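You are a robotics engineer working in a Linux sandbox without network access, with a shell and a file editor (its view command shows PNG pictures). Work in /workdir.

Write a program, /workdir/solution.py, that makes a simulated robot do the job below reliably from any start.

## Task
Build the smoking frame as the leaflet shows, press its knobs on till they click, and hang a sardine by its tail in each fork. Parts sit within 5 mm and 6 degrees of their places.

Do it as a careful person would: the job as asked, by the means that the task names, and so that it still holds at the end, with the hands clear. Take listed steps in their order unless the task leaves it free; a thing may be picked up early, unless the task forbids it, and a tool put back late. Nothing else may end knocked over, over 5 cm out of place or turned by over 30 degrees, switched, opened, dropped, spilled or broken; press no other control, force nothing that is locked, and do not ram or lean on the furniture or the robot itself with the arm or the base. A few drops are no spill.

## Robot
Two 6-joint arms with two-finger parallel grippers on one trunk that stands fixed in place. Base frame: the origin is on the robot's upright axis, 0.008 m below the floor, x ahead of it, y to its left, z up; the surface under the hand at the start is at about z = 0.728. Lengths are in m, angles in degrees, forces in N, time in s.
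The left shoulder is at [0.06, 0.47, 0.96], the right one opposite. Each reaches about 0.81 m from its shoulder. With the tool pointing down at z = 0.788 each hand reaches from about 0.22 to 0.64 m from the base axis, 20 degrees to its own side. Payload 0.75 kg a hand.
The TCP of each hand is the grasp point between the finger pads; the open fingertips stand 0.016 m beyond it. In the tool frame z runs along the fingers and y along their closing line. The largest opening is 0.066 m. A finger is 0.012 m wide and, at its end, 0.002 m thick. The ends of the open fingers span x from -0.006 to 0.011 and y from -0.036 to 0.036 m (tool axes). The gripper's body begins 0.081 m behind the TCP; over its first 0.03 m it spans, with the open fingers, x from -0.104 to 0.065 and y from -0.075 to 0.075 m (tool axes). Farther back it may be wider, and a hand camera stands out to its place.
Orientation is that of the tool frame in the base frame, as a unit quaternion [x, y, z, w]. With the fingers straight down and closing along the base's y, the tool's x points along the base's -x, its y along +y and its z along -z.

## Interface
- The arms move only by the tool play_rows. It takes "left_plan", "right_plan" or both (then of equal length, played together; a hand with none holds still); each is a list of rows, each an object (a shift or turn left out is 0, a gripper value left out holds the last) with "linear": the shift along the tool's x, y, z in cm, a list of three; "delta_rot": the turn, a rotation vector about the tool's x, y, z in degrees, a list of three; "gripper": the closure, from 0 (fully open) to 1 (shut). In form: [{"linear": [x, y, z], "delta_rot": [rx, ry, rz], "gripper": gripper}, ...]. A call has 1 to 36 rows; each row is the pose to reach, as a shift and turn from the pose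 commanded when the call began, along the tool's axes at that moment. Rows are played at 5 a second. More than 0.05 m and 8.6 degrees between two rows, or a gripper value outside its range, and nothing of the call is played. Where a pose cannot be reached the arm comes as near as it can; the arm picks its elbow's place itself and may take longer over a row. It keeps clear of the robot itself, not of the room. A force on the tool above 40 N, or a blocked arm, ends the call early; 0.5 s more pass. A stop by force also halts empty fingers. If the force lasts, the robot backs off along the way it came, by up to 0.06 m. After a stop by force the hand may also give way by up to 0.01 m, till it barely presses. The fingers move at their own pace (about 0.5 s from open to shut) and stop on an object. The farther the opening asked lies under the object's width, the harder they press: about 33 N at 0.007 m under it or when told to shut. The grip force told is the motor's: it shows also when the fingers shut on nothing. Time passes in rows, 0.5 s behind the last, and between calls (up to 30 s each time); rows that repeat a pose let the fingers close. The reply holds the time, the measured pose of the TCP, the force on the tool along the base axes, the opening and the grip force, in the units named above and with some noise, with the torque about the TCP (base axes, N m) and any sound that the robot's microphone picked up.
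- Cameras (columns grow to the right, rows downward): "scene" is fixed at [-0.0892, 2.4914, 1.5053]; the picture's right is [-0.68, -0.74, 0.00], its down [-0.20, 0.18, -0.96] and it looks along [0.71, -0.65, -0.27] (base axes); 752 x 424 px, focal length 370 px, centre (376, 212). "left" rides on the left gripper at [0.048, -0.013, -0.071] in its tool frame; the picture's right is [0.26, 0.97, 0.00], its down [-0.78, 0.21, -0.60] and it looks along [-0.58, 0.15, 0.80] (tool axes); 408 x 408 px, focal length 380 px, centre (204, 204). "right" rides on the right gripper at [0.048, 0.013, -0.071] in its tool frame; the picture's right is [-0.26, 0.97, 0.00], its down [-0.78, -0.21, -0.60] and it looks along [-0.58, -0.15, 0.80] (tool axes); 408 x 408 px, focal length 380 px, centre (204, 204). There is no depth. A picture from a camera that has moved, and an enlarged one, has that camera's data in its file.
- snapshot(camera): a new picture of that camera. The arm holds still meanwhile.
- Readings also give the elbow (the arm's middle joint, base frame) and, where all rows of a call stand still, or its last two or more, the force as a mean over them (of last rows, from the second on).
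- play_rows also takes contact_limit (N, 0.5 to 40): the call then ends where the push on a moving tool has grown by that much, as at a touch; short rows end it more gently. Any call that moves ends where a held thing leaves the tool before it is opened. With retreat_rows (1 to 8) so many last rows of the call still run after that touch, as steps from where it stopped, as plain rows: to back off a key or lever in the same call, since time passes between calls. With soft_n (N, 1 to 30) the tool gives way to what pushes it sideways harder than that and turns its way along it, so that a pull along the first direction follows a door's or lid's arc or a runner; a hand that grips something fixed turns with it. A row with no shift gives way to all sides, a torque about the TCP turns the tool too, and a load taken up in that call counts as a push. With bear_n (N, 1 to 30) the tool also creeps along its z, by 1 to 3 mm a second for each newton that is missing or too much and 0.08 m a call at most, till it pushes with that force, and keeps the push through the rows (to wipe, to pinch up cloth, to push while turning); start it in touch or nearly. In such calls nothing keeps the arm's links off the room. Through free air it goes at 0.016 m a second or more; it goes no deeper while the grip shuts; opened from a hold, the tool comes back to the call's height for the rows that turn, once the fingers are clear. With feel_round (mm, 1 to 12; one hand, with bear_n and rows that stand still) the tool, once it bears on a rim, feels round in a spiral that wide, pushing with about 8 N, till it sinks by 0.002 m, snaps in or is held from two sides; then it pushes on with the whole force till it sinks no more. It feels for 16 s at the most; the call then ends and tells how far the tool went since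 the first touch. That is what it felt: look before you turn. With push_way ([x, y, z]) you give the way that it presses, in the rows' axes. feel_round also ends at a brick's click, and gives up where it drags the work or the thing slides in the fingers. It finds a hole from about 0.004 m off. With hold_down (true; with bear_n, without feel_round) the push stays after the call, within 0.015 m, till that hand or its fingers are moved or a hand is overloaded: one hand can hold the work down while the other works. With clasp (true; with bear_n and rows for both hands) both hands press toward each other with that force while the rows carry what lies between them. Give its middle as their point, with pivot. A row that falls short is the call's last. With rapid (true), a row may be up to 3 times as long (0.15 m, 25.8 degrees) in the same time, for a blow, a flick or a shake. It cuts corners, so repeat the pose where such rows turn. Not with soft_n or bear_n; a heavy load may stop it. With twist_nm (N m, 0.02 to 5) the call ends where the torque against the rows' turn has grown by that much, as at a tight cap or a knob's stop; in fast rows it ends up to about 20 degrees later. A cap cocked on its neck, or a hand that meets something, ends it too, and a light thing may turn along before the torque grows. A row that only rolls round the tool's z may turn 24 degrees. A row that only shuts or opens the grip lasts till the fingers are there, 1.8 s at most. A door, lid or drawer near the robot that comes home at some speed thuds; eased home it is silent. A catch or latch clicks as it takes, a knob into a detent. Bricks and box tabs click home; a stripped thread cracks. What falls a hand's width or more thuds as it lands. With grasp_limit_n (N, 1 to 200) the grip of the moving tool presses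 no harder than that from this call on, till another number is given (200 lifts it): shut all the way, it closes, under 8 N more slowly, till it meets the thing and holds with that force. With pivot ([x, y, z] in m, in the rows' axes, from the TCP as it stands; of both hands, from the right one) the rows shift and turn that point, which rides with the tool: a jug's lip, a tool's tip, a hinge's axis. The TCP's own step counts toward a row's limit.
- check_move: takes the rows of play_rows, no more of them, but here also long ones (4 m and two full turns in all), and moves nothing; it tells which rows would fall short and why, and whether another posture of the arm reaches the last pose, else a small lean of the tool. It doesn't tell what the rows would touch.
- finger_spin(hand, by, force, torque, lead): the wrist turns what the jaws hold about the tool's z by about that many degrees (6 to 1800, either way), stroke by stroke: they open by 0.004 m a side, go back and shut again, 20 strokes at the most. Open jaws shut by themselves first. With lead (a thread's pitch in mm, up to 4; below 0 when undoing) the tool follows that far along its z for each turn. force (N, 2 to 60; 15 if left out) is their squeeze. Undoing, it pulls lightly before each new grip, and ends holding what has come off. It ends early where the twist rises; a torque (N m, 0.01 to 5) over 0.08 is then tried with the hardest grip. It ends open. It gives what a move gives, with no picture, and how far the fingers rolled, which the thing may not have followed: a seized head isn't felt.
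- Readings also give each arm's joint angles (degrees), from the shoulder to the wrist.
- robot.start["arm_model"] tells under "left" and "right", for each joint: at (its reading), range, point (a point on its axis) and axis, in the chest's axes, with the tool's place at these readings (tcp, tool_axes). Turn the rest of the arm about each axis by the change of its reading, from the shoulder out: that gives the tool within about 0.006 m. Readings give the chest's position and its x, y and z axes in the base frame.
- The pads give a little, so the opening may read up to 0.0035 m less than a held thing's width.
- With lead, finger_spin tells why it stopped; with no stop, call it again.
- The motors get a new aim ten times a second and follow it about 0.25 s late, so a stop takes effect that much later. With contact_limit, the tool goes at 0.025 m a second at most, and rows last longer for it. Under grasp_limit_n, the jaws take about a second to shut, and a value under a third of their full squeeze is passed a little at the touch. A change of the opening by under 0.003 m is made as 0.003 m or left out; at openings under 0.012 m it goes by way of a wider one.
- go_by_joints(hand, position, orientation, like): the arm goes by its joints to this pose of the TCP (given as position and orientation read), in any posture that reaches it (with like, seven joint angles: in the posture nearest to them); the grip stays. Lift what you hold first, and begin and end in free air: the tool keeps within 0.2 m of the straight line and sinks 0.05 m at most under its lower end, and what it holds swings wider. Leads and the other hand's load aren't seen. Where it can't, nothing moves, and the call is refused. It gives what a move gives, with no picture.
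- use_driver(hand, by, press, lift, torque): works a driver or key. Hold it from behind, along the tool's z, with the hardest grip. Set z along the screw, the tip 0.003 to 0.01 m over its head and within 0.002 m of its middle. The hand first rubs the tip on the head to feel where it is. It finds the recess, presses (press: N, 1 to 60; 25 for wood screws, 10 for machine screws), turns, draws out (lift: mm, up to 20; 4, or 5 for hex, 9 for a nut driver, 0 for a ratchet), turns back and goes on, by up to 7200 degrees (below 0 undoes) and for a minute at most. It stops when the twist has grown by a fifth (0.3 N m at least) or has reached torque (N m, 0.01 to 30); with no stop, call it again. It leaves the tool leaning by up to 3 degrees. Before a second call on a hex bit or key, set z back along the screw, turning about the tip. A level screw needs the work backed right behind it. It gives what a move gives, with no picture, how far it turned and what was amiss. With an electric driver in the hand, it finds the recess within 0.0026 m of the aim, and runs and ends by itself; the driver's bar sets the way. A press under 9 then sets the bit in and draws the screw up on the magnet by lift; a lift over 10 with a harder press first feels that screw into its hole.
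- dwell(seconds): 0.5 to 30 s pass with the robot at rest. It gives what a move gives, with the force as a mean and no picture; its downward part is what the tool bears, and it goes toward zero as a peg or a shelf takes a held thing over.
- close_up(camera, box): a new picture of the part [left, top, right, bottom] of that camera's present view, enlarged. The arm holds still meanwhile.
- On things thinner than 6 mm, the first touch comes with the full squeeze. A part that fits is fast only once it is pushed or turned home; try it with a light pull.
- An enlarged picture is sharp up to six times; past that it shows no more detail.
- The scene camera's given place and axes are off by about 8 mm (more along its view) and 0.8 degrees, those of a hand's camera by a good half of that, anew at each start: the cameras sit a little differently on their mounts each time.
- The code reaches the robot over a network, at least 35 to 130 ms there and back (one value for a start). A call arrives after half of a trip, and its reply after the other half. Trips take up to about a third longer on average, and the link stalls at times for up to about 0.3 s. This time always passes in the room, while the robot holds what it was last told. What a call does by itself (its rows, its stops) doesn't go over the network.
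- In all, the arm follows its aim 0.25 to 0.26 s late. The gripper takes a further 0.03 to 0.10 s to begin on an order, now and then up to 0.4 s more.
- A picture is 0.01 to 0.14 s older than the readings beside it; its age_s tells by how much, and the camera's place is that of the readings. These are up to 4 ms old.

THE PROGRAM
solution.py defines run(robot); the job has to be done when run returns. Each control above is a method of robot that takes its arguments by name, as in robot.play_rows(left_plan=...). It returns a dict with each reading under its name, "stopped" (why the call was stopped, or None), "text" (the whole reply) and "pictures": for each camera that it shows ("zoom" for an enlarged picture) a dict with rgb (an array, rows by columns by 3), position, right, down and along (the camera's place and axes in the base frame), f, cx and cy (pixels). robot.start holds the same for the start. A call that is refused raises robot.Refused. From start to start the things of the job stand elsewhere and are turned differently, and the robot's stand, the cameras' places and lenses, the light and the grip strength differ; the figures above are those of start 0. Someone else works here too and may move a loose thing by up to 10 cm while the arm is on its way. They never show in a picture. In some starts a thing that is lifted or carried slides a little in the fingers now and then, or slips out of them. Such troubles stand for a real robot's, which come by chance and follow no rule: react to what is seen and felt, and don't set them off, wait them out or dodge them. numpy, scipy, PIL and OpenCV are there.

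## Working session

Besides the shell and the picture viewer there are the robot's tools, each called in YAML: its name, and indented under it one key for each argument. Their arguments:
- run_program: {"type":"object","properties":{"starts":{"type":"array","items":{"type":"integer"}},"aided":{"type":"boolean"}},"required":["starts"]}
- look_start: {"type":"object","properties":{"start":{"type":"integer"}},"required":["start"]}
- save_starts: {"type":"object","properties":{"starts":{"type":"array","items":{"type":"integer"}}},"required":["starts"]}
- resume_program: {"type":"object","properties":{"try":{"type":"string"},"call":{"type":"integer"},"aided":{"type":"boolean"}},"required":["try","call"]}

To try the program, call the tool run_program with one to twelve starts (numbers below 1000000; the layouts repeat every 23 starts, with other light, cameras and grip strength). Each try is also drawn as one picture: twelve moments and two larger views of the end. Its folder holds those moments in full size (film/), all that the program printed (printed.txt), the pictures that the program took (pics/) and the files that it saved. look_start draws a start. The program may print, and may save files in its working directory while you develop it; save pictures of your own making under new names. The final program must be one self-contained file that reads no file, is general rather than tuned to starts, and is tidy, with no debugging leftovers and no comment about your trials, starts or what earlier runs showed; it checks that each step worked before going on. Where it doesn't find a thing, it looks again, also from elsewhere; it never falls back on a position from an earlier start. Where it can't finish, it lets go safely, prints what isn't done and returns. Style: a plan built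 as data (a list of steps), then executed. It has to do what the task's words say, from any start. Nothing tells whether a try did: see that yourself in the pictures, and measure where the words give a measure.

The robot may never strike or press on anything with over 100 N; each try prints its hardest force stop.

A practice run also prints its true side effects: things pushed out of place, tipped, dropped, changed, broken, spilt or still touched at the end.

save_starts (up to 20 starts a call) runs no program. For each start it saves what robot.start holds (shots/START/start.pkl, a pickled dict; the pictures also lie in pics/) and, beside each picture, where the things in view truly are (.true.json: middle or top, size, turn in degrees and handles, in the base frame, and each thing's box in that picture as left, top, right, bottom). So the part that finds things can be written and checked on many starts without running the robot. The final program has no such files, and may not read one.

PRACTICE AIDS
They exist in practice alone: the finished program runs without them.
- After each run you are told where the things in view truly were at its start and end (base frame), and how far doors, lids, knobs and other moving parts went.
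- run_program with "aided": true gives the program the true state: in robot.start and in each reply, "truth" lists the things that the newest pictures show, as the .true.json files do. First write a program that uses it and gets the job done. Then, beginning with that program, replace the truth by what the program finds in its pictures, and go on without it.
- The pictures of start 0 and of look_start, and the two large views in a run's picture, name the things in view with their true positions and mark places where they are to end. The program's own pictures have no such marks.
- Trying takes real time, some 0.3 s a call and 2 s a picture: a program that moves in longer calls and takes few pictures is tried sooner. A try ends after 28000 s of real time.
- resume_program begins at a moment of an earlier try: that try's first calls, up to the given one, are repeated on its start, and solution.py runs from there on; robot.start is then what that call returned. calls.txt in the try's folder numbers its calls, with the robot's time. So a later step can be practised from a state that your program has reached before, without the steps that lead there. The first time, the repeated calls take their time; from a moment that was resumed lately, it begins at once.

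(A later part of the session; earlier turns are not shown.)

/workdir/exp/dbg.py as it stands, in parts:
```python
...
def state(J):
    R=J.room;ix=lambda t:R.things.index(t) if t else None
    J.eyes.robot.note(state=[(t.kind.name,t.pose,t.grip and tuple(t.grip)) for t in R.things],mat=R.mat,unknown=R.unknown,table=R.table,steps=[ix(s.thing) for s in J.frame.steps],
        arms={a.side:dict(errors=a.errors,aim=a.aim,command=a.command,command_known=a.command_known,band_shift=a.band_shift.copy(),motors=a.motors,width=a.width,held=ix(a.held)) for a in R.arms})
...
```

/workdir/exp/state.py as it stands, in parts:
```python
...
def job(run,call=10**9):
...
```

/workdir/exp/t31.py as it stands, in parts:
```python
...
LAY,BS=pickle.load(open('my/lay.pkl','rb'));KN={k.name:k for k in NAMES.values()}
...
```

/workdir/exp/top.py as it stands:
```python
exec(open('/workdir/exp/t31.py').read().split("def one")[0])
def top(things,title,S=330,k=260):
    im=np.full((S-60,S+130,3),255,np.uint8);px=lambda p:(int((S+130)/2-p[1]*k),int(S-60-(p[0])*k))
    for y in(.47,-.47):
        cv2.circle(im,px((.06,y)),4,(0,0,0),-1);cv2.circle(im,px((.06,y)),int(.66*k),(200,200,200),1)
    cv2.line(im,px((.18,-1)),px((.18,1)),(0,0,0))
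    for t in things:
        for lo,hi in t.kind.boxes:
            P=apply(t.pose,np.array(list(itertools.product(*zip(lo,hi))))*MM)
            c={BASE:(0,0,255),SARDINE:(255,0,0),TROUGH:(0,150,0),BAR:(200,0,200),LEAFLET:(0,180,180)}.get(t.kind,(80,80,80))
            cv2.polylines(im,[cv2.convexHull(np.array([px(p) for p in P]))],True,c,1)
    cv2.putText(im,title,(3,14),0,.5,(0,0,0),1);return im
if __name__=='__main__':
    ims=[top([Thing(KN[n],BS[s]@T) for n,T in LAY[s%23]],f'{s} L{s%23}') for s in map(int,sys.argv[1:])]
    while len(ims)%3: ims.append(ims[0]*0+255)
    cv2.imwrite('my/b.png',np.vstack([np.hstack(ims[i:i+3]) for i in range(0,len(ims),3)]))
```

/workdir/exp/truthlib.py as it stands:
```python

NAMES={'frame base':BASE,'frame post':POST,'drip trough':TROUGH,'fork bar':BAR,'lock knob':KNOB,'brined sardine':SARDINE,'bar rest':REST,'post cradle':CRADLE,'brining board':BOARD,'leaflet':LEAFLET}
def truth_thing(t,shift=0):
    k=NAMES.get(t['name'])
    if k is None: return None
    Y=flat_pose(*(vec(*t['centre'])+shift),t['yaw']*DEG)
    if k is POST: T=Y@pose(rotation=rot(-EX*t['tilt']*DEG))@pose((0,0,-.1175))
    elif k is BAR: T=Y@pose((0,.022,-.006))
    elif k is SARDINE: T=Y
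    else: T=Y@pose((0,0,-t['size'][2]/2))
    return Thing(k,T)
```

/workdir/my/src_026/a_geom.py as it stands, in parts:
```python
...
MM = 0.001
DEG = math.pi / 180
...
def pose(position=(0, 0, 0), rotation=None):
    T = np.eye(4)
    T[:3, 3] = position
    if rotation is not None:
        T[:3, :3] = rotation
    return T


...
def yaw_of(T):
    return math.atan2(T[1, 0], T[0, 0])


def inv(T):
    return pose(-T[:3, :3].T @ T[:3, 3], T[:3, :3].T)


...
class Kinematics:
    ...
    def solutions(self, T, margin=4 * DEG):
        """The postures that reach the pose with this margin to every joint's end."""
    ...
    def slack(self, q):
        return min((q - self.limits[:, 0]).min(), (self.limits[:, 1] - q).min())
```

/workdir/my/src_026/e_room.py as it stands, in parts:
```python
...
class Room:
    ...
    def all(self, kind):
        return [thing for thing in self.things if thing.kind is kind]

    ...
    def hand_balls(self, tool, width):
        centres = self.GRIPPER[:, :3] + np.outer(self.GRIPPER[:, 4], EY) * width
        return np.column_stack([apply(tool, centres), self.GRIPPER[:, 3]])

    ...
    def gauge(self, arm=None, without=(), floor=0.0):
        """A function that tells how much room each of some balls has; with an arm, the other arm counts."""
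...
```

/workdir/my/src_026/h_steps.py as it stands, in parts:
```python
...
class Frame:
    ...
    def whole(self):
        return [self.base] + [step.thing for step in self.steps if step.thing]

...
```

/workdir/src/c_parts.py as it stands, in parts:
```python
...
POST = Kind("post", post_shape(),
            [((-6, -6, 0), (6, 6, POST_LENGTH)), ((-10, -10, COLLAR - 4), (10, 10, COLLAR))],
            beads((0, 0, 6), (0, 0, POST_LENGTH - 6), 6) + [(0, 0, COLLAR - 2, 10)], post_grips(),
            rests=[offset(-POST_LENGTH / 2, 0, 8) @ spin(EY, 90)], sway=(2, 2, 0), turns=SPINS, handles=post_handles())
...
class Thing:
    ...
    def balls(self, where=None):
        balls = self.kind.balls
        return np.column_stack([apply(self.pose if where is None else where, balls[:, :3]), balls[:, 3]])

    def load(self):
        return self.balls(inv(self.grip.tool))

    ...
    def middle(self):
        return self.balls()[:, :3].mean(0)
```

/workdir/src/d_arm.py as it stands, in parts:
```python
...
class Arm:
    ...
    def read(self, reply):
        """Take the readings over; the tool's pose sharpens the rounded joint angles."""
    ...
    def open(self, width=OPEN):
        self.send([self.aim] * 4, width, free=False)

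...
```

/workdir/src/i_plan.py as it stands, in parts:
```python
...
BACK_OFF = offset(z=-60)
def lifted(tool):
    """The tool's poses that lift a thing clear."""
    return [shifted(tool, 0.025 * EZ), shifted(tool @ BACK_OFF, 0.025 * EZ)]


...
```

```bash
cd /workdir && cat > exp/t56.py <<'E'
exec(open('/workdir/exp/state.py').read())
J=job('027_start11');P=J.planner;R=J.room
for t in R.things: print(t.kind.name,t.pose[:3,3].round(3),t.middle.round(3) if len(t.kind.balls) else '',round(yaw_of(t.pose)/DEG), t.pose[:3,2].round(2))
post=[t for t in R.all(POST) if t not in J.frame.whole()][0]
for arm in R.arms:
    g=R.gauge(without=[post])
    for k,grip in enumerate(POST.grips):
        tool=post.pose@grip.tool
        if tool[2,2]>-0.45 or abs(tool[2,1])>0.7: continue
        out=[]
        for T in [tool@BACK_OFF,tool]+lifted(tool):
            s=arm.kin.solutions(T,4*DEG)
            if len(s):
                b=R.balls(arm,s[0],grip.opening);sw=g(b)/b[:,3]
                out.append((round(sw.min(),2),int(sw.argmin())))
            else: out.append(None)
        if any(out): print(arm.side,k,(grip.tool[:3,3]/MM).round(),tool[:3,2].round(2),tool[:3,0].round(2),out)
E
python3 exp/t56.py | head -70
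```

```text
base [0.458 0.032 0.715] [0.468 0.032 0.727] -89 [ 0. -0.  1.]
leaflet [0.69  0.355 0.716]  84 [0. 0. 1.]
board [ 0.521 -0.357  0.714] [ 0.521 -0.357  0.719] -70 [0. 0. 1.]
board [0.409 0.391 0.714] [0.409 0.391 0.719] -99 [ 0. -0.  1.]
fork bar [0.257 0.011 0.731] [0.244 0.011 0.737] -89 [-0.03 -0.    1.  ]
trough [ 0.624 -0.043  0.715] [ 0.624 -0.043  0.727] 84 [-0.  0.  1.]
trough [0.336 0.095 0.715] [0.336 0.095 0.727] -87 [ 0.01 -0.    1.  ]
cradle [ 0.258 -0.335  0.717] [ 0.258 -0.335  0.719] -114 [0. 0. 1.]
cradle [0.2   0.349 0.717] [0.2   0.349 0.719] 98 [ 0.01 -0.    1.  ]
sardine [ 0.644 -0.297  0.729] [ 0.644 -0.297  0.729] -133 [0.05 0.04 1.  ]
sardine [ 0.461 -0.381  0.735] [ 0.461 -0.382  0.735] -68 [0.01 0.   1.  ]
sardine [ 0.523 -0.359  0.735] [ 0.523 -0.359  0.735] -72 [ 0.02 -0.    1.  ]
sardine [0.343 0.403 0.735] [0.343 0.403 0.735] 84 [0. 0. 1.]
sardine [0.409 0.392 0.735] [0.409 0.392 0.735] 79 [-0.  0.  1.]
sardine [0.473 0.434 0.735] [0.473 0.434 0.735] 78 [-0.01  0.    1.  ]
post [ 0.493 -0.158  0.722] [ 0.494 -0.158  0.844] 71 [ 0. -0.  1.]
post [0.214 0.246 0.725] [0.197 0.367 0.73 ] 105 [-0.13  0.99  0.05]
knob [ 0.356 -0.078  0.716] [ 0.356 -0.078  0.732] -152 [-0.  0.  1.]
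knob [0.297 0.205 0.716] [0.297 0.205 0.732] 80 [ 0.01 -0.    1.  ]
bar rest [0.257 0.011 0.716]  -89 [0. 0. 1.]
left 298 [ -7.   6. 120.] [ 0.64 -0.14 -0.75] [ 0.03  0.99 -0.16] [None, (np.float64(-2.5), 54), None, None]
left 299 [ -6.   5. 125.] [ 0.64 -0.14 -0.75] [-0.03 -0.99  0.16] [None, (np.float64(-2.46), 54), None, None]
left 300 [ -7.   6. 117.] [ 0.63  0.12 -0.77] [-0.13  0.99  0.05] [(np.float64(-6.11), 2), (np.float64(-2.59), 54), (np.float64(-2.99), 35), (np.float64(-12.84), 20)]
left 301 [ -7.   6. 122.] [ 0.63  0.12 -0.77] [ 0.13 -0.99 -0.05] [(np.float64(-6.06), 18), (np.float64(-2.43), 53), (np.float64(-3.02), 16), (np.float64(-12.78), 0)]
left 302 [ -6.   5. 115.] [ 0.57  0.37 -0.73] [-0.29  0.92  0.24] [(np.float64(-4.82), 2), (np.float64(-2.62), 53), (np.float64(-2.83), 35), (np.float64(-11.86), 20)]
left 303 [ -7.   6. 120.] [ 0.57  0.37 -0.73] [ 0.29 -0.92 -0.24] [(np.float64(-4.45), 18), (np.float64(-2.28), 43), (np.float64(-2.96), 16), (np.float64(-11.55), 0)]
left 304 [ -5.   4. 113.] [ 0.48  0.6  -0.64] [-0.43  0.8   0.42] [(np.float64(-3.08), 35), (np.float64(-2.72), 53), (np.float64(-2.33), 35), (np.float64(-8.36), 20)]
left 305 [ -7.   6. 118.] [ 0.48  0.6  -0.64] [ 0.43 -0.8  -0.42] [(np.float64(-3.18), 13), (np.float64(-2.41), 0), (np.float64(-2.56), 16), (np.float64(-7.82), 0)]
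left 306 [ -4.   3. 112.] [ 0.38  0.75 -0.54] [-0.52  0.65  0.55] [(np.float64(-2.29), 35), (np.float64(-2.55), 53), (np.float64(-2.29), 42), (np.float64(-3.9), 20)]
left 307 [ -6.   5. 116.] [ 0.38  0.75 -0.54] [ 0.52 -0.65 -0.55] [(np.float64(-2.59), 16), (np.float64(-2.28), 0), (np.float64(-2.39), 39), (np.float64(-3.49), 7)]
left 308 [ -6.   5. 149.] [ 0.56 -0.57 -0.6 ] [ 0.32  0.82 -0.48] [(np.float64(-4.01), 5), None, None, None]
left 309 [ -4.   3. 153.] [ 0.56 -0.57 -0.6 ] [-0.32 -0.82  0.48] [(np.float64(-3.87), 24), None, None, None]
left 314 [ -7.   6. 142.] [ 0.63  0.12 -0.77] [-0.13  0.99  0.05] [(np.float64(-7.14), 2), (np.float64(-2.52), 54), (np.float64(-3.08), 35), (np.float64(-13.87), 20)]
left 315 [ -7.   6. 148.] [ 0.63  0.12 -0.77] [ 0.13 -0.99 -0.05] [(np.float64(-7.08), 18), (np.float64(-2.66), 53), (np.float64(-3.11), 16), (np.float64(-13.81), 0)]
left 316 [ -6.   5. 140.] [ 0.57  0.37 -0.73] [-0.29  0.92  0.24] [(np.float64(-6.16), 2), (np.float64(-2.7), 53), (np.float64(-2.92), 35), (np.float64(-12.89), 20)]
left 317 [ -7.   6. 145.] [ 0.57  0.37 -0.73] [ 0.29 -0.92 -0.24] [(np.float64(-5.85), 18), (np.float64(-2.3), 0), (np.float64(-3.05), 16), (np.float64(-12.58), 0)]
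left 318 [ -5.   4. 138.] [ 0.48  0.6  -0.64] [-0.43  0.8   0.42] [(np.float64(-3.06), 33), (np.float64(-2.8), 53), (np.float64(-2.42), 35), (np.float64(-9.39), 20)]
left 319 [ -7.   6. 143.] [ 0.48  0.6  -0.64] [ 0.43 -0.8  -0.42] [(np.float64(-3.27), 13), (np.float64(-2.29), 0), (np.float64(-2.65), 16), (np.float64(-8.85), 0)]
left 320 [ -4.   3. 137.] [ 0.38  0.75 -0.54] [-0.52  0.65  0.55] [(np.float64(-2.38), 35), (np.float64(-2.81), 19), (np.float64(-2.35), 42), (np.float64(-4.93), 20)]
left 321 [ -6.   5. 141.] [ 0.38  0.75 -0.54] [ 0.52 -0.65 -0.55] [(np.float64(-2.67), 16), (np.float64(-2.32), 1), (np.float64(-2.33), 39), (np.float64(-4.23), 0)]
left 324 [-7.  6. 92.] [ 0.61 -0.39 -0.69] [ 0.2   0.92 -0.35] [None, (np.float64(-2.84), 20), None, None]
left 325 [-5.  4. 97.] [ 0.61 -0.39 -0.69] [-0.2  -0.92  0.35] [None, (np.float64(-2.63), 54), None, None]
left 326 [-7.  6. 90.] [ 0.64 -0.14 -0.75] [ 0.03  0.99 -0.16] [(np.float64(-3.37), 0), (np.float64(-2.41), 54), (np.float64(-2.93), 34), (np.float64(-11.19), 18)]
left 327 [-6.  5. 95.] [ 0.64 -0.14 -0.75] [-0.03 -0.99  0.16] [(np.float64(-3.41), 20), (np.float64(-2.39), 53), (np.float64(-2.84), 17), (np.float64(-11.39), 2)]
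left 328 [-7.  6. 87.] [ 0.63  0.12 -0.77] [-0.13  0.99  0.05] [(np.float64(-3.28), 31), (np.float64(-2.68), 54), (np.float64(-2.89), 35), (np.float64(-11.61), 20)]
left 329 [-7.  6. 92.] [ 0.63  0.12 -0.77] [ 0.13 -0.99 -0.05] [(np.float64(-3.29), 25), (np.float64(-2.16), 53), (np.float64(-2.91), 16), (np.float64(-11.55), 0)]
left 330 [-6.  5. 85.] [ 0.57  0.37 -0.73] [-0.29  0.92  0.24] [(np.float64(-3.29), 33), (np.float64(-2.53), 53), (np.float64(-2.73), 35), (np.float64(-10.63), 20)]
left 331 [-7.  6. 90.] [ 0.57  0.37 -0.73] [ 0.29 -0.92 -0.24] [(np.float64(-3.28), 14), (np.float64(-2.61), 2), (np.float64(-2.86), 16), (np.float64(-10.32), 0)]
left 332 [-5.  4. 83.] [ 0.48  0.6  -0.64] [-0.43  0.8   0.42] [(np.float64(-3.19), 35), (np.float64(-2.63), 53), (np.float64(-2.23), 35), (np.float64(-7.13), 20)]
left 333 [-7.  6. 88.] [ 0.48  0.6  -0.64] [ 0.43 -0.8  -0.42] [(np.float64(-3.06), 13), (np.float64(-2.94), 2), (np.float64(-2.46), 16), (np.float64(-6.59), 0)]
left 334 [-4.  3. 82.] [ 0.38  0.75 -0.54] [-0.52  0.65  0.55] [(np.float64(-2.3), 42), (np.float64(-2.71), 20), (np.float64(-2.22), 42), (np.float64(-3.32), 30)]
left 335 [-6.  5. 86.] [ 0.38  0.75 -0.54] [ 0.52 -0.65 -0.55] [(np.float64(-2.48), 16), (np.float64(-2.94), 2), (np.float64(-2.44), 39), (np.float64(-3.55), 11)]
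left 336 [ -8.   3. 124.] [ 0.33 -0.6  -0.73] [ 0.12  0.79 -0.6 ] [None, (np.float64(-2.28), 36), None, None]
left 337 [ -5.   2. 128.] [ 0.33 -0.6  -0.73] [-0.12 -0.79  0.6 ] [None, (np.float64(-2.49), 0), None, None]
left 340 [ -9.   3. 120.] [ 0.35 -0.17 -0.92] [-0.05  0.98 -0.2 ] [None, (np.float64(-2.95), 34), (np.float64(-3.35), 33), None]
left 341 [ -8.   3. 125.] [ 0.35 -0.17 -0.92] [ 0.05 -0.98  0.2 ] [None, (np.float64(-2.85), 17), None, None]
left 342 [ -8.   3. 117.] [ 0.33  0.09 -0.94] [-0.13  0.99  0.05] [(np.float64(-4.95), 26), (np.float64(-2.91), 35), (np.float64(-3.19), 31), (np.float64(-13.5), 20)]
left 343 [ -8.   3. 122.] [ 0.33  0.09 -0.94] [ 0.13 -0.99 -0.05] [(np.float64(-4.97), 7), (np.float64(-2.94), 16), (np.float64(-3.17), 15), (np.float64(-13.33), 0)]
left 344 [ -8.   3. 115.] [ 0.28  0.34 -0.9 ] [-0.21  0.93  0.29] [(np.float64(-4.57), 26), (np.float64(-2.73), 35), (np.float64(-3.41), 32), (np.float64(-11.6), 20)]
left 345 [ -9.   3. 120.] [ 0.28  0.34 -0.9 ] [ 0.21 -0.93 -0.29] [(np.float64(-4.73), 7), (np.float64(-2.88), 16), (np.float64(-3.29), 14), (np.float64(-11.33), 0)]
left 346 [ -6.   2. 113.] [ 0.22  0.57 -0.79] [-0.28  0.81  0.51] [(np.float64(-3.8), 28), (np.float64(-2.42), 18), (np.float64(-3.28), 33), (np.float64(-8.69), 20)]
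left 347 [ -8.   3. 118.] [ 0.22  0.57 -0.79] [ 0.28 -0.81 -0.51] [(np.float64(-4.16), 9), (np.float64(-2.41), 16), (np.float64(-3.03), 13), (np.float64(-8.33), 0)]
left 348 [ -5.   2. 112.] [ 0.15  0.73 -0.67] [-0.32  0.68  0.66] [(np.float64(-3.35), 30), (np.float64(-2.6), 18), (np.float64(-3.06), 33), (np.float64(-5.77), 20)]
left 349 [ -8.   3. 116.] [ 0.15  0.73 -0.67] [ 0.32 -0.68 -0.66] [(np.float64(-3.44), 11), (np.float64(-2.41), 39), (np.float64(-3.39), 13), (np.float64(-5.36), 0)]
left 350 [ -8.   3. 149.] [ 0.33 -0.6  -0.73] [ 0.12  0.79 -0.6 ] [(np.float64(-3.71), 27), (np.float64(-2.67), 20), None, None]
left 351 [ -5.   2. 153.] [ 0.33 -0.6  -0.73] [-0.12 -0.79  0.6 ] [(np.float64(-3.29), 10), (np.float64(-2.32), 44), (np.float64(-3.41), 15), (np.float64(-16.79), 2)]
left 356 [ -8.   3. 142.] [ 0.33  0.09 -0.94] [-0.13  0.99  0.05] [(np.float64(-5.15), 26), (np.float64(-3.0), 35), (np.float64(-3.1), 31), (np.float64(-16.56), 20)]
left 357 [ -8.   3. 148.] [ 0.33  0.09 -0.94] [ 0.13 -0.99 -0.05] [(np.float64(-5.18), 7), (np.float64(-3.02), 16), (np.float64(-3.07), 15), (np.float64(-16.39), 0)]
left 358 [ -8.   3. 140.] [ 0.28  0.34 -0.9 ] [-0.21  0.93  0.29] [(np.float64(-4.77), 26), (np.float64(-2.82), 35), (np.float64(-3.32), 32), (np.float64(-14.66), 20)]
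left 359 [ -9.   3. 145.] [ 0.28  0.34 -0.9 ] [ 0.21 -0.93 -0.29] [(np.float64(-4.93), 7), (np.float64(-2.97), 16), (np.float64(-3.2), 15), (np.float64(-14.39), 0)]Traceback (most recent call last):
  File "/workdir/exp/t56.py", line 17, in <module>
    if any(out): print(arm.side,k,(grip.tool[:3,3]/MM).round(),tool[:3,2].round(2),tool[:3,0].round(2),out)
                 ~~~~~^^^^^^^^^^^^^^^^^^^^^^^^^^^^^^^^^^^^^^^^^^^^^^^^^^^^^^^^^^^^^^^^^^^^^^^^^^^^^^^^^^^^^
BrokenPipeError: [Errno 32] Broken pipe
```

```bash
cd /workdir && sed -n '/^class Kin/,$p' src/a_geom.py && python3 exp/t56.py | sed 's/np.float64//g' | awk '/^left|^right/' | python3 -c "
import sys,re
for l in sys.stdin:
    o=eval(l[l.rindex('[',0,len(l)):])
    if o[1] and o[1][0]>-0.8: print(l.strip())
" | head -40; python3 exp/top.py 11
```

```text
class Kinematics:
    """A six-joint arm with a spherical wrist, measured from the robot's arm model."""

    JOINTS = [0, 1, 3, 4, 5, 6]

    def __init__(self, model, chest):
        points = np.array(model["point"]) + chest
        self.shoulder, self.stand = points[1], np.eye(3)
        self.sign = math.copysign(1, model["axis"][0][2])
        self.limits = np.array(model["range"])[self.JOINTS] * DEG
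        at = np.array(model["at"])[self.JOINTS] * DEG
        upper = rot(-EZ * self.sign * at[0]) @ (points[3] - points[1])
        self.crank = math.atan2(upper[0], upper[2]) - at[1]
        self.upper, self.fore, self.aside = norm(upper), norm(points[5] - points[3]), 0.0
        self.hand = norm(np.array(model["tcp"]) + chest - points[5])

    def altered(self, shift, lean, links):
        """This arm with its shoulder shifted and leant, and its links changed."""
        arm = copy.copy(self)
        arm.shoulder, arm.stand = self.shoulder + shift, rot((*lean, 0))
        arm.upper, arm.fore, arm.aside = links + (self.upper, self.fore, self.aside)
        return arm

    def chain(self, q):
        """The tool's pose, and a point on and the direction of each joint's axis."""
        s = self.sign
        waist = self.stand @ rot(EZ * s * q[0])
        lean = q[1] + self.crank
        elbow = self.shoulder + waist @ (math.sin(lean) * self.upper, self.aside, math.cos(lean) * self.upper)
        fore = waist @ rot(EY * (q[1] + q[2])) @ rot(EZ * s * q[3])
        wrist = elbow + fore[:, 2] * self.fore
        tool = fore @ rot(EY * q[4]) @ rot(EZ * s * q[5])
        points = np.array([self.shoulder, self.shoulder, elbow, wrist, wrist, wrist])
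        axes = np.array([s * waist[:, 2], waist[:, 1], waist[:, 1], s * fore[:, 2], fore[:, 1], s * tool[:, 2]])
        return pose(wrist + tool[:, 2] * self.hand, tool), points, axes

    def forward(self, q):
        return self.chain(q)[0]

    def jacobian(self, q):
        T, points, axes = self.chain(q)
        return np.hstack([np.cross(axes, T[:3, 3] - points), axes]).T

    def solutions(self, T, margin=4 * DEG):
        """The postures that reach the pose with this margin to every joint's end."""
        w = (T[:3, 3] - T[:3, 2] * self.hand - self.shoulder) @ self.stand
        out = math.sqrt(max(w[0] ** 2 + w[1] ** 2 - self.aside ** 2, 0))
        bend = (out ** 2 + w[2] ** 2 - self.upper ** 2 - self.fore ** 2) / (2 * self.upper * self.fore)
        if abs(bend) > math.cos(10 * DEG + 2 * margin):
            return []
        bend = math.acos(bend)
        waist = math.atan2(w[1], w[0]) - math.atan2(self.aside, out)
        lean = math.atan2(out, w[2]) - math.atan2(self.fore * math.sin(bend), self.upper + self.fore * math.cos(bend))
        R = (self.stand @ rot(EZ * waist) @ rot(EY * (lean + bend))).T @ T[:3, :3]
        found = []
        for flip in (1, -1):
            q = vec(self.sign * waist, lean - self.crank, bend + self.crank,
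                    self.sign * math.atan2(flip * R[1, 2], flip * R[0, 2]),
                    flip * math.acos(min(1.0, max(-1.0, R[2, 2]))),
                    self.sign * math.atan2(flip * R[2, 1], -flip * R[2, 0]))
            if self.slack(q) >= margin:
                found.append(q)
        return found

    def nearest(self, T, like, margin=4 * DEG):
        return min(self.solutions(T, margin), key=lambda q: np.abs(q - like).sum(), default=None)

    def slack(self, q):
        return min((q - self.limits[:, 0]).min(), (self.limits[:, 1] - q).min())
```

```bash
cd /workdir && cat > exp/t56.py <<'E'
exec(open('/workdir/exp/state.py').read())
J=job('027_start11');P=J.planner;R=J.room
post=[t for t in R.all(POST) if t not in J.frame.whole()][0]
arm=[a for a in R.arms if a.side=='left'][0]
print(arm.kin.limits/DEG,arm.kin.shoulder)
g=R.gauge(without=[post]);rows=[]
for k,grip in enumerate(POST.grips):
    tool=post.pose@grip.tool
    if tool[2,2]>-0.3: continue
    sw=[]
    for T in [tool@BACK_OFF,tool]+lifted(tool):
        b=R.hand_balls(T,grip.opening);s=g(b)/b[:,3];sw.append((float(s.min().round(2)),int(s.argmin())))
    if sw[1][0]>-0.6:
        s=arm.kin.solutions(tool,-40*DEG+0) if 0 else None
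        kin=copy.copy(arm.kin);kin.limits=kin.limits+[-1,1]
        ss=[max(kin.solutions(T),key=arm.kin.slack) for T in (tool,tool@BACK_OFF)]
        rows.append((arm.kin.slack(ss[1])/DEG,k,(grip.tool[:3,3]/MM).round()[2],tool[:3,2].round(2),tool[2,1].round(2),sw,(ss[0]/DEG).round(),(ss[1]/DEG).round()))
for r in sorted(rows,key=lambda r:-r[0])[:14]: print(*r)
E
python3 exp/t56.py; python3 - <<'E'
import json,glob
for s in range(92):
    for f in glob.glob(f'/workdir/shots/{s}/**/*scene*.true.json',recursive=True):
        d=json.load(open(f))
        th=d if isinstance(d,list) else d.get('things',d)
        out=[(t['name'],(t.get('middle') or t.get('top'))[:2]) for t in th if (t.get('middle') or t.get('top'))[0]<0.235]
        if out: print(s,s%23,out)
E
```

```text
[[-175.  175.]
 [-104.   70.]
 [   2.  178.]
 [-175.  175.]
 [-105.  126.]
 [-175.  175.]] [0.06  0.468 0.96 ]Traceback (most recent call last):
  File "<stdin>", line 6, in <module>
TypeError: 'NoneType' object is not subscriptable
```

View /workdir/my/b.png

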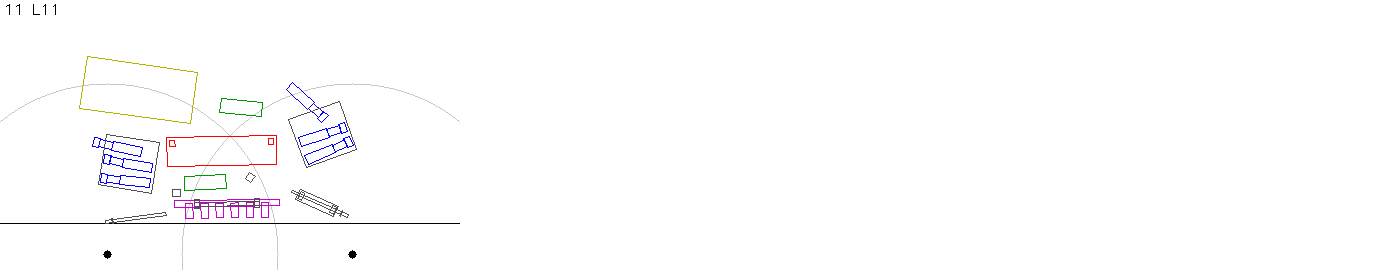

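```bash
cd /workdir && python3 exp/stock.py -v 027_start11 | tail -25; cat > exp/t56.py <<'E'
exec(open('/workdir/exp/state.py').read())
J=job('027_start11');P=J.planner;R=J.room
post=[t for t in R.all(POST) if t not in J.frame.whole()][0]
arm=[a for a in R.arms if a.side=='left'][0]
for T,h in R.unknown: print('unknown',inv(T)[:3,3].round(3),h.round(3))
print(R.table)
E
python3 exp/t56.py; cat src/g_eyes.py
```

```text
027_start11 mat [0.697 1.198] leaf [0.184 0.34 ] 56s 353MB ins 0 MISS  FALSE 
 board 0.95 0.0 [ 0.521 -0.357 0.719]; board 0.95 0.0 [0.409 0.391 0.719]; board 0.44 0.6 [0.498 0.377 0.719]; fork bar 0.84 0.0 [0.244 0.011 0.737]; fork bar 0.76 0.85 [ 0.245 -0.047 0.737]; fork bar 0.63 0.85 [0.243 0.069 0.737]; trough 0.86 0.0 [ 0.624 -0.043 0.727]; trough 0.86 0.0 [0.336 0.095 0.727]; trough 0.42 0.0 [ 0.5 -0.389 0.722]; trough 0.36 0.0 [0.382 0.418 0.716]; cradle 0.6 0.0 [ 0.258 -0.335 0.719]; cradle 0.56 0.0 [0.2 0.349 0.719]; sardine 0.88 0.0 [ 0.644 -0.297 0.729]; sardine 0.82 0.0 [ 0.461 -0.382 0.735]; sardine 0.79 0.0 [ 0.523 -0.359 0.735]; sardine 0.74 0.0 [0.343 0.403 0.735]; sardine 0.72 0.0 [0.409 0.393 0.735]; sardine 0.62 0.0 [0.473 0.434 0.735]; sardine 0.39 0.53 [0.366 0.403 0.735]; sardine 0.37 1.0 [0.338 0.392 0.735]; post 0.72 0.1 [ 0.252 -0.35 0.733]; post 0.63 0.1 [0.197 0.367 0.73 ]; post 0.43 0.0 [ 0.443 -0.406 0.724]; post 0.39 1.0 [ 0.255 -0.341 0.729]; post 0.36 0.76 [0.202 0.334 0.727]; knob 0.73 0.0 [ 0.356 -0.078 0.732]; knob 0.64 0.0 [0.297 0.205 0.732];
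unknown [1.    1.357 0.756] [1.    0.643 0.04 ]
unknown [1.295 1.357 0.856] [0.705 0.643 0.14 ]
unknown [ 1.    -1.343  0.756] [1.    0.657 0.04 ]
unknown [ 1.295 -1.343  0.856] [0.705 0.657 0.14 ]
unknown [1.48  0.015 0.756] [0.52 0.7  0.04]
unknown [1.48  0.015 0.856] [0.52 0.7  0.14]
0.7161168399080203


class Eyes(Lookout):
    """Close looks at things that are known roughly."""

    def screens(self, arm, without=()):
        """The shapes, with their poses, that may hide something from this arm's camera."""
        other = self.room.other(arm)
        fingers = [(FINGERS[side], other.tool @ pose((0, side * other.width / 2, 0))) for side in FINGERS]
        things = [(t.kind.shape, t.pose) for t in self.room.things if t not in without and t.kind.shape.solids]
        return [(HAND, other.tool)] + fingers + things

    def stands(self, arm, subjects, spots, rises, used):
        """Two postures, other than the used ones, from which the camera sees the spots from ways well apart."""
        middles = np.array([spot.mean(0) for spot in spots])
        probes, owners = [], []
        for thing, spot in itertools.product(subjects, spots):
            points = apply(thing.pose, thing.kind.shape.outline(apply(inv(thing.pose), arm.kin.shoulder))[0])
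            points = points[norm(points - spot.mean(0)) < 0.6 * norm(spot - spot.mean(0)).max()]
            if len(points):
                probes.append(self.rng.choice(points, 20))
                owners += [thing] * 20
        probes, target, other = np.vstack(probes), middles.mean(0), self.room.other(arm)
        screens = [(shape, inv(T), np.array([T is not thing.pose for thing in owners])) for shape, T in self.screens(arm)]
        links = self.room.balls(other, other.q, other.width)[len(Room.GRIPPER):]

        def merit(camera):
            eye = camera[:3, 3]
            hidden = ~arm.lens.shows(apply(inv(camera), probes))
            hidden |= (cdist(np.linspace(eye, target, 20), links[:, :3]) < links[:, 3] + 0.01).any()
            for shape, T, foreign in screens:
                hidden |= shape.hides(apply(T, eye), apply(T, probes), MM) & foreign
            hidden = hidden.reshape(-1, 20).mean(1)
            framed = arm.lens.shows(apply(inv(camera), np.vstack(spots))).mean()
            rise = np.arcsin(unit(eye - middles)[:, 2]) / DEG
            astray = np.abs(rise - np.clip(rise, *rises)).max() / 15
            return 2 * framed - 3 * (hidden.mean() + hidden.max()) - 2 * norm(eye - middles).max() - astray

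        far = max(0.55, norm(target - arm.kin.shoulder) - 0.3)
        postures = [arm.q] * int(arm.steady(arm.q)) + self.viewpoints(arm, target, (0.2, far), rises[1], rises[0], 120)
        if not postures:
            raise Trouble(f"the {arm.side} arm has nowhere to look from")
        cameras, postures = np.array([arm.kin.forward(q) @ arm.mount() for q in postures]), np.array(postures)
        merits = np.array([merit(camera) for camera in cameras])
        for picture in used:
            merits -= 0.5 * np.exp(-(norm(cameras[:, :3, 3] - picture.camera[:3, 3]) / 0.08) ** 2)
        ways = unit(cameras[:, :3, 3] - middles[:, None])
        apart = np.sqrt(np.clip(1 - (ways @ ways.transpose(0, 2, 1)) ** 2, 0, 0.75)).min(0)
        first = merits - 0.25 * np.abs(postures - arm.q).max(1)
        pairs = first[:, None] + merits + 4 * apart - 0.25 * cdist(postures, postures, "chebyshev")
        return list(postures[list(np.unravel_index(pairs.argmax(), pairs.shape))])

    def photograph(self, arm, subjects, spots, rises, used=()):
        """A close picture of each spot from each of two new stands."""
        for attempt in range(3):
            pictures = []
            try:
                for q in self.stands(arm, subjects, spots, rises, used):
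                    if np.abs(q - arm.q).max() > DEG:
                        self.travel(arm, q)
                    pictures += [arm.close_up(spot) for spot in spots]
                return pictures
            except Trouble:
                if attempt == 2:
                    raise

    def measure(self, pictures, thing, frame, sigma, least=0.45, keep=False):
        """Fit a thing to pictures, within about sigma in a frame, and update its pose unless that is to be kept."""
        screens = self.screens(pictures[0].arm, thing.members)
        fit = Fit(thing.kind.shape, pictures, thing.pose, frame, sigma, screens)
        if fit.score < 0.6:
            wide = Fit(thing.kind.shape, pictures, thing.pose, frame, np.minimum(5 * vec(*sigma), 20), screens)
            fit = wide if wide.score > max(fit.score + 0.1, 0.45) else fit
        if fit.score < least:
            raise Lost(thing)
        if not keep:
            thing.pose = fit.pose
        return fit


class Finder(Eyes):
    """Finds things whose places are not known."""

    # How many there are of each kind, and how high above the table they are kept (mm).
    STOCK = {BOARD: (2, 0), BAR: (1, 14), TROUGH: (2, 0), CRADLE: (2, 0), SARDINE: (6, 5), POST: (2, 10), KNOB: (2, 0)}
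    BLACK = CRADLE, KNOB
    MAT = vec(600, 350)   # half its size
    daylight = None       # how bright the mat shows

    def mark_out(self, pictures):
        """Find the mat and the leaflet's stand on it; whatever lies well beyond the mat is kept clear of."""
        room, chart = self.room, Chart((0.15, -1.1), (1.1, 1.1), 0.005)
        plain = chart.plain(pictures, room.table)
        green = ndimage.binary_opening(plain < -0.5, iterations=3)
        (x, y, yaw), = chart.patches(green.astype(np.float32), self.MAT * MM, 1)
        green &= chart.distances(bundle([block(flat_pose(x, y, 0, yaw), (*-self.MAT, -1), (*self.MAT, 1))]), 0) < 0.04
        centre, size, angle = cv2.minAreaRect(chart.xy[green].astype(np.float32))
        mat, half = flat_pose(*centre, room.table, angle * DEG), vec(*size) / 2 / MM
        room.mat = bundle([block(mat, (*-half, -999), (*half, 999))])
        (_, right), (far, left) = chart.xy[green].min(0) / MM - 100, chart.xy[green].max(0) / MM + 100
        room.unknown = room.unseen(left, 2000) + room.unseen(-2000, right) + room.unseen(right, left, far)
        plain[chart.distances(room.mat, room.table) > 0] = -1
        plain[chart.distances(bundle(room.all(BASE)[0].blocks()), room.table) < 0.01] = -1
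        (x, y, yaw), = chart.patches(np.sign(plain - 0.8), vec(0.21, 0.095), 1)
        room.things.append(Thing(LEAFLET, flat_pose(x, y, room.table, yaw)))
        self.daylight = np.median(np.concatenate([p.rgb.max(2)[greenness(p.smooth) > 0.99] for p in pictures]))

    def lightness(self, rgb):
        """0 on black things and 1 on all others."""
        return np.clip((rgb.max(-1) / self.daylight - 0.45) / 0.2, 0, 1)

    def is_black(self, thing, pictures):
        points = thing.balls()[:, :3]
        return sum((0.5 - self.lightness(p.sample(p.project(points)))) @ sharpness(p, p.camera, points) for p in pictures) > 0

    def examine(self, kind, where, pictures, without):
        """The score of a thing near this pose in the pictures, and the thing; a slim one is tried both ways round."""
        middle = Thing(kind, where).middle
        views = sorted(pictures, key=lambda p: -sharpness(p, p.camera, apply(where, kind.balls[:, :3])).mean())[:5]
        screens = [(t.kind.shape, t.pose) for t in self.room.things if t.kind.shape.solids and t not in without]
        fits = []
        for turn in (0, math.pi) if kind in (POST, SARDINE) else (0,):
            guess, sigma = turned(where, EZ * turn, middle), (4, 4, 4) + kind.sway
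            if kind is SARDINE and any(board.covers(apply(guess, -0.02 * EX)) for board in self.room.all(BOARD)):
                guess, sigma = flat_pose(*guess[:2, 3], self.room.table + 19 * MM, yaw_of(guess)), (4, 4, 0.5, 1, 0.5, 3)
            fits.append(Fit(kind.shape, views, guess, pose(middle, guess[:3, :3]), sigma, screens))
        best = max(fits, key=lambda fit: fit.score)
        thing = Thing(kind, best.pose)
        if kind is POST:
            return best.score + 0.15 * any(cradle.covers(thing.point(0, 0, 80)) and cradle.covers(thing.point(0, 0, 150))
                                           for cradle in self.room.all(CRADLE)), thing
        return best.score * (self.is_black(thing, views) == (kind in self.BLACK)), thing

    def inspect(self, thing, without):
        """Close pictures of a doubtful thing."""
        arm = min(self.arms, key=lambda arm: norm(arm.kin.shoulder - thing.middle) + bool(arm.held))
        self.park(self.room.other(arm))
        return self.photograph(arm, [thing], [thing.extent()], (45, 90))

    def search(self, kind, rests, chart, pictures, count, least, without=(), anywhere=False):
        """Up to so many things of a kind, not known yet, that rest so above the table and have the least score."""
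        room = self.room
        rivals = [t for t in room.things if t not in without and (t.kind not in (BOARD, REST) or t.kind is kind)]
        allowed = chart.distances(room.mat, room.table) < -0.012
        if not anywhere:
            allowed &= chart.distances(bundle(b for t in rivals for b in t.blocks()), room.table + 0.007) > 0.012
        ground = self.lightness if kind in self.BLACK else greenness
        guesses = [where for rest in rests for where in chart.matches(pictures, ground, kind, shifted(rest, room.table * EZ), allowed, count + 2)]
        if kind is POST:
            guesses += [cradle.pose @ offset(x, 0, 10) @ POST.rests[0] for cradle in room.all(CRADLE) for x in both_ways(12.5)]
        found, spare_looks = [], 2
        for score, thing in sorted((self.examine(kind, where, pictures, without) for where in guesses), key=lambda pair: -pair[0]):
            inside = np.mean(distances(bundle(b for t in rivals + found for b in t.blocks()), thing.balls()[:, :3]) < 0)
            if score > 0.35: print('   ', kind.name, round(score, 2), round(inside, 2), thing.middle)  # DEBUG
            if score > 0.25 and inside < 0.2 and len(found) < count and spare_looks:
                if score < 0.55:
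                    with contextlib.suppress(Trouble):
                        score, thing = self.examine(kind, thing.pose, self.inspect(thing, without), without)
                    print('     inspected', round(score, 2), thing.middle)  # DEBUG
                if score > least:
                    found.append(thing)
                else:
                    spare_looks -= 1
        return found

    def take_stock(self, chart, pictures, least):
        """Add the things that the pictures show; True if none is missing."""
        room = self.room
        for kind, (count, height) in self.STOCK.items():
            if len(room.all(kind)) < count:
                room.things += self.search(kind, [offset(z=height) @ kind.rests[0]], chart, pictures, count - len(room.all(kind)), least)
        for bar in room.all(BAR)[len(room.all(REST)):]:
            room.things.append(Thing(REST, flat_pose(*bar.pose[:2, 3], room.table, yaw_of(bar.pose))))
        return all(len(room.all(kind)) == count for kind, (count, _) in self.STOCK.items())

    def complete(self, pictures=()):
        """Find all that is still unknown on the table, with new looks for what is missing."""
        room, pictures = self.room, list(pictures)
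        middle = room.all(BASE)[0].pose[1, 3]
        low, high = (0.16, middle - 0.68), (0.88, middle + 0.68)
        for least in (0.5, 0.46, 0.42):
            pictures += self.sweep(Chart(low, high, 0.03).points(room.table).reshape(-1, 3), 18)
            if room.mat is None:
                self.mark_out(pictures)
            if self.take_stock(Chart(low, high, 0.003), pictures, least):
                break

    def survey(self):
        """Calibrate the arms and find everything; returns the frame's base."""
        base = Thing(BASE, self.calibrate())
        self.room.things.append(base)
        self.complete(self.album[2:])
        self.album.clear()
        return base

    def relocate(self, thing):
        """Look for a thing round where it was last, farther and farther out."""
        room, kind = self.room, thing.kind
        rests = [offset(z=height) @ rest for height in sorted({0, self.STOCK.get(kind, (1, 0))[1]}) for rest in kind.rests]
        reach = np.ptp(thing.extent(0), axis=0).max() / 2
        for radius, views, least in ((0.11, 5, 0.52), (0.25, 9, 0.48), (1.2, 20, 0.44)):
            low = np.maximum(thing.middle[:2] - radius - reach, (0.15, -0.9))
            high = np.minimum(thing.middle[:2] + radius + reach, (1.0, 1.0))
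            points = Chart(low, high, 0.03).points(room.table).reshape(-1, 3)
            pictures = self.sweep(points[(distances(room.mat, points) < 0) & (cdist(points[:, :2], thing.balls()[:, :2]).min(1) < radius)], views)
            found = self.search(kind, rests, Chart(low, high, 0.003), pictures, 1, least, thing.members, anywhere=radius < 1)
            if found:
                thing.pose = found[0].pose
                return
        raise Missing(f"the {kind.name} is nowhere to be seen")
```

```bash
cd /workdir && python3 - <<'E'
import json,glob
for s in range(92):
    for f in glob.glob(f'/workdir/shots/{s}/**/*scene*.true.json',recursive=True):
        d=json.load(open(f))
        th=d if isinstance(d,list) else d.get('things',d)
        if s==11:
            for t in th:
                if 'post' in t['name'] or 'cradle' in t['name'] or 'base' in t['name']: print(t)
E
cat exp/truthlib.py; grep -n "^POST_LENGTH\|^COLLAR\|^SOCKET\|^PLATE\|^SPINS\|^FORKS\|^NECK\|^GIRTH\|COLLAR.*=" src/c_parts.py
```

```text
{'name': 'frame base', 'centre': [0.458, 0.032, 0.736], 'size': [0.42, 0.11, 0.037], 'yaw': -89.0, 'tilt': 0, 'foot_top_z': [0.717, 0.754], 'box': [375, 263, 455, 316]}

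NAMES={'frame base':BASE,'frame post':POST,'drip trough':TROUGH,'fork bar':BAR,'lock knob':KNOB,'brined sardine':SARDINE,'bar rest':REST,'post cradle':CRADLE,'brining board':BOARD,'leaflet':LEAFLET}
def truth_thing(t,shift=0):
    k=NAMES.get(t['name'])
    if k is None: return None
    Y=flat_pose(*(vec(*t['centre'])+shift),t['yaw']*DEG)
    if k is POST: T=Y@pose(rotation=rot(-EX*t['tilt']*DEG))@pose((0,0,-.1175))
    elif k is BAR: T=Y@pose((0,.022,-.006))
    elif k is SARDINE: T=Y
    else: T=Y@pose((0,0,-t['size'][2]/2))
    return Thing(k,T)
7:SOCKET_X, SOCKET_Y, SOCKET_TOP, PLATE_TOP = 190.0, 32.0, 36.6, 7.0
9:POST_LENGTH, COLLAR, BAR_HEIGHT, KNOB_HEIGHT, TROUGH_HEIGHT = 235.0, 210.0, 8.0, 31.0, 24.0
10:FORKS = (-145, -87, -29, 29, 87, 145)
11:NECK = 63.4
12:GIRTH = [(-93.5, 2), (-88, 6.7), (-78, 11.3), (-62, 15.1), (-44, 17.3), (-26, 17.7), (-8, 17.1),
14:SPINS = [spin(EZ, a) for a in range(0, 360, 20)]
```

```bash
cd /workdir && cat exp/t31.py; cat exp/t46.py
```

```text
import os; os.environ['OMP_NUM_THREADS']='1';os.environ['OPENBLAS_NUM_THREADS']='1'
import sys; sys.path.insert(0,'/workdir')
from off import *
exec(open('exp/truthlib.py').read())
LAY,BS=pickle.load(open('my/lay.pkl','rb'));KN={k.name:k for k in NAMES.values()}
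log,pics=load('016')
def world(s):
    L=Lookout(Fake(log,pics));B=BS[s];R=L.room;R.table=B[2,3];R.unknown=[]
    R.things=[Thing(KN[n],B@T) for n,T in LAY[s%23] if n!='leaflet']
    b=[t.middle for t in R.all(BOARD)];bar=R.all(BAR)[0];M=flat_pose(*bar.pose[:2,3],R.table,yaw_of(bar.pose)+math.pi/2)
    R.mat=bundle([block(M,(-100,-600,-999),(600,600,999))])
    F=Frame();F.base=R.all(BASE)[0]
    return L,F,Planner(R)
class Dry(Job):
    def __init__(J,L,F,P): J.eyes,J.frame,J.planner,J.room=L,F,P,L.room;J.out='';J.c=None;J.trace=[]
    def slide(J,c,parts):
        T=c.thing.pose@c.grip.tool;ch=T@c.pick.way[-1]@inv(T)
        for p in parts: p.pose=ch@p.pose
        J.out+='D' if parts[0].kind is BASE else 'd';J.trace.append([Thing(t.kind,t.pose) for t in J.room.things])
    def take(J,c): J.c=c
def one(s,keep=None):
    L,F,P=world(s);R=L.room;out=[];t0=time.time();J=Dry(L,F,P)
    for st in [s for s in F.steps if s.kind]:
        st.tries=1
        J.out='';J.c=None;things=[t for t in R.all(st.kind) if t not in F.whole()]
        try:
            for k in range(9):
                if not J.c: J.fetch(st)
            if not J.c: raise Trouble()
            c=J.c;th=c.thing;p=c.put
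            out.append(J.out+(f'{c.arm.side[0]}{c.cost:.0f}' if p else 'rel'))
        except Trouble:
            if not things: out.append('---');continue
            th=things[0];pk=any(P.picks(a,t) for a in R.arms for t in things);pt=any(f(g) for f in[P.putting(a,st) for a in R.arms] for g in st.kind.grips)
            out.append(J.out+('REL' if pk and pt else 'PUT' if pk else 'PIK' if pt else 'NON'))
        st.thing=th;th.pose=st.seat(th)
    if keep is not None: keep+=J.trace
    B=F.base.pose
    return f'{s:3d} L{s%23:<2d} {BS[s][0,3]:.2f} {BS[s][1,3]:+.2f} {yaw_of(BS[s])/DEG:4.0f} '+' '.join(out)+(f' -> {B[0,3]:.2f} {B[1,3]:.2f} {yaw_of(B)/DEG:.0f}' if 'D' in ''.join(out) else '')+f' {time.time()-t0:.0f}s'
UNIQ=list({(s%23,round(BS[s][0,3]/.02),round(BS[s][1,3]/.02)):s for s in sorted(BS,reverse=True) if BS[s] is not None}.values())
if __name__=='__main__':
    import multiprocessing as mp
    ss=[int(a) for a in sys.argv[1:]] or sorted(UNIQ,key=lambda s:(s%23,s))
    with mp.Pool(2) as p:
        for r in p.imap(one,ss): print(r,flush=True)
exec(open('/workdir/exp/t31.py').read().split("def one")[0])
L,F,P=world(1);R=L.room
def cost(a):
    x,y,yaw=a;F=Frame();F.base=Thing(BASE,flat_pose(x,y,R.table,yaw*DEG));R.things=[F.base];cs=[]
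    for st in [s for s in F.steps if s.kind]:
        if st.kind is SARDINE:
            fs=[P.putting(a,st) for a in R.arms];gs=[g for g in SARDINE.grips[:66] if g.cost<.3]
            cs.append(min([o.cost for f in fs for o in map(f,gs) if o]+[99]))
        t=Thing(st.kind,np.eye(4));t.pose=st.seat(t);st.thing=t;R.things.append(t)
    return max(cs)
if __name__=='__main__':
  import multiprocessing as mp
  with mp.Pool(2) as p:
    for c in map(int,sys.argv[1:]):
      for x in(.38,.42,.46,.5,.54,.58):
        print(x,' | '.join(' '.join(f'{v:2.0f}' for v in p.map(cost,[(x,y,c+d) for d in(-30,-20,-10,0,10,20,30)])) for y in(0,.1,.2,.3)),flush=True)
```

```bash
cd /workdir && cat > exp/t57.py <<'E'
exec(open('/workdir/exp/t31.py').read().split("def one")[0])
U=sorted({(s%23,round(BS[s][0,3]/.02),round(BS[s][1,3]/.02)):s for s in sorted(BS,reverse=True) if BS[s] is not None}.values(),key=lambda s:(s%23,s))
print(len(U),len(BS))
for s in U:
    B=BS[s];th=[Thing(KN[n],B@T) for n,T in LAY[s%23]]
    o=[(t.kind.name,t.middle[:2].round(3).tolist(),round((t.middle[2]-B[2,3])/MM,1)) for t in th if t.kind.grips and t.middle[0]<.25]
    if o: print(s,s%23,o)
E
python3 exp/t57.py | sed 's/np.float64//g'; (time python3 exp/t46.py 90) 2>&1 | grep -v '^$\|user\|sys'
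```

```text
48 83
7 7 [('post', [0.225, 0.28], (17.5))]
54 8 [('post', [0.246, -0.328], (17.5))]
11 11 [('post', [0.199, 0.366], (18.5)), ('fork bar', [0.244, 0.011], (19.3))]
12 12 [('post', [0.248, -0.358], (17.5))]
39 16 [('post', [0.223, 0.336], (17.5))]
18 18 [('post', [0.245, 0.726], (18.5))]
87 18 [('post', [0.228, 0.373], (18.5)), ('fork bar', [0.238, -0.016], (20.3))]
19 19 [('post', [0.246, 0.381], (17.5))]
21 21 [('post', [0.249, -0.289], (17.5))]
44 21 [('post', [0.23, -0.034], (17.5))]
45 22 [('post', [0.247, 0.002], (18.5)), ('post', [0.178, -0.774], (18.5)), ('fork bar', [0.229, -0.381], (20.3))]
68 22 [('post', [0.222, -0.377], (18.5))]
0.38 99 99 99 99 99 99 99 | 99 99 99 99 99 99 99 | 99 99 99 99 99 99 99 | 99 99 99 99 99 99 99
0.42 99 99 99 99 99 99 99 | 99 99 99 99 99 99 99 | 99 99 99 99 99 99 99 | 99 99 99 99 99 99 99
0.46 99 99 99 99 99 99 99 | 99 99 99 99 99 99 99 | 99 99 99 99 99 99 99 | 99 99 99 99 99 99 99
0.5  4 99 99 99 99 99  4 | 99 99 99 99 99 99  5 | 99 99 99 99 99 99 99 | 99 99 99 99 99 99 99
0.54  5  5  4  4  5  4  5 |  3  3  3  5  4  5 99 |  5  6  4  4  4  6 99 |  4  6  5  4  4  4  4
0.58 15  5  4  6 99 99 15 |  4  4  4 99 99 99 99 |  4  4  4  3  4 99 99 |  4  6  8  4  4  4  5
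real	2m22.731s
```

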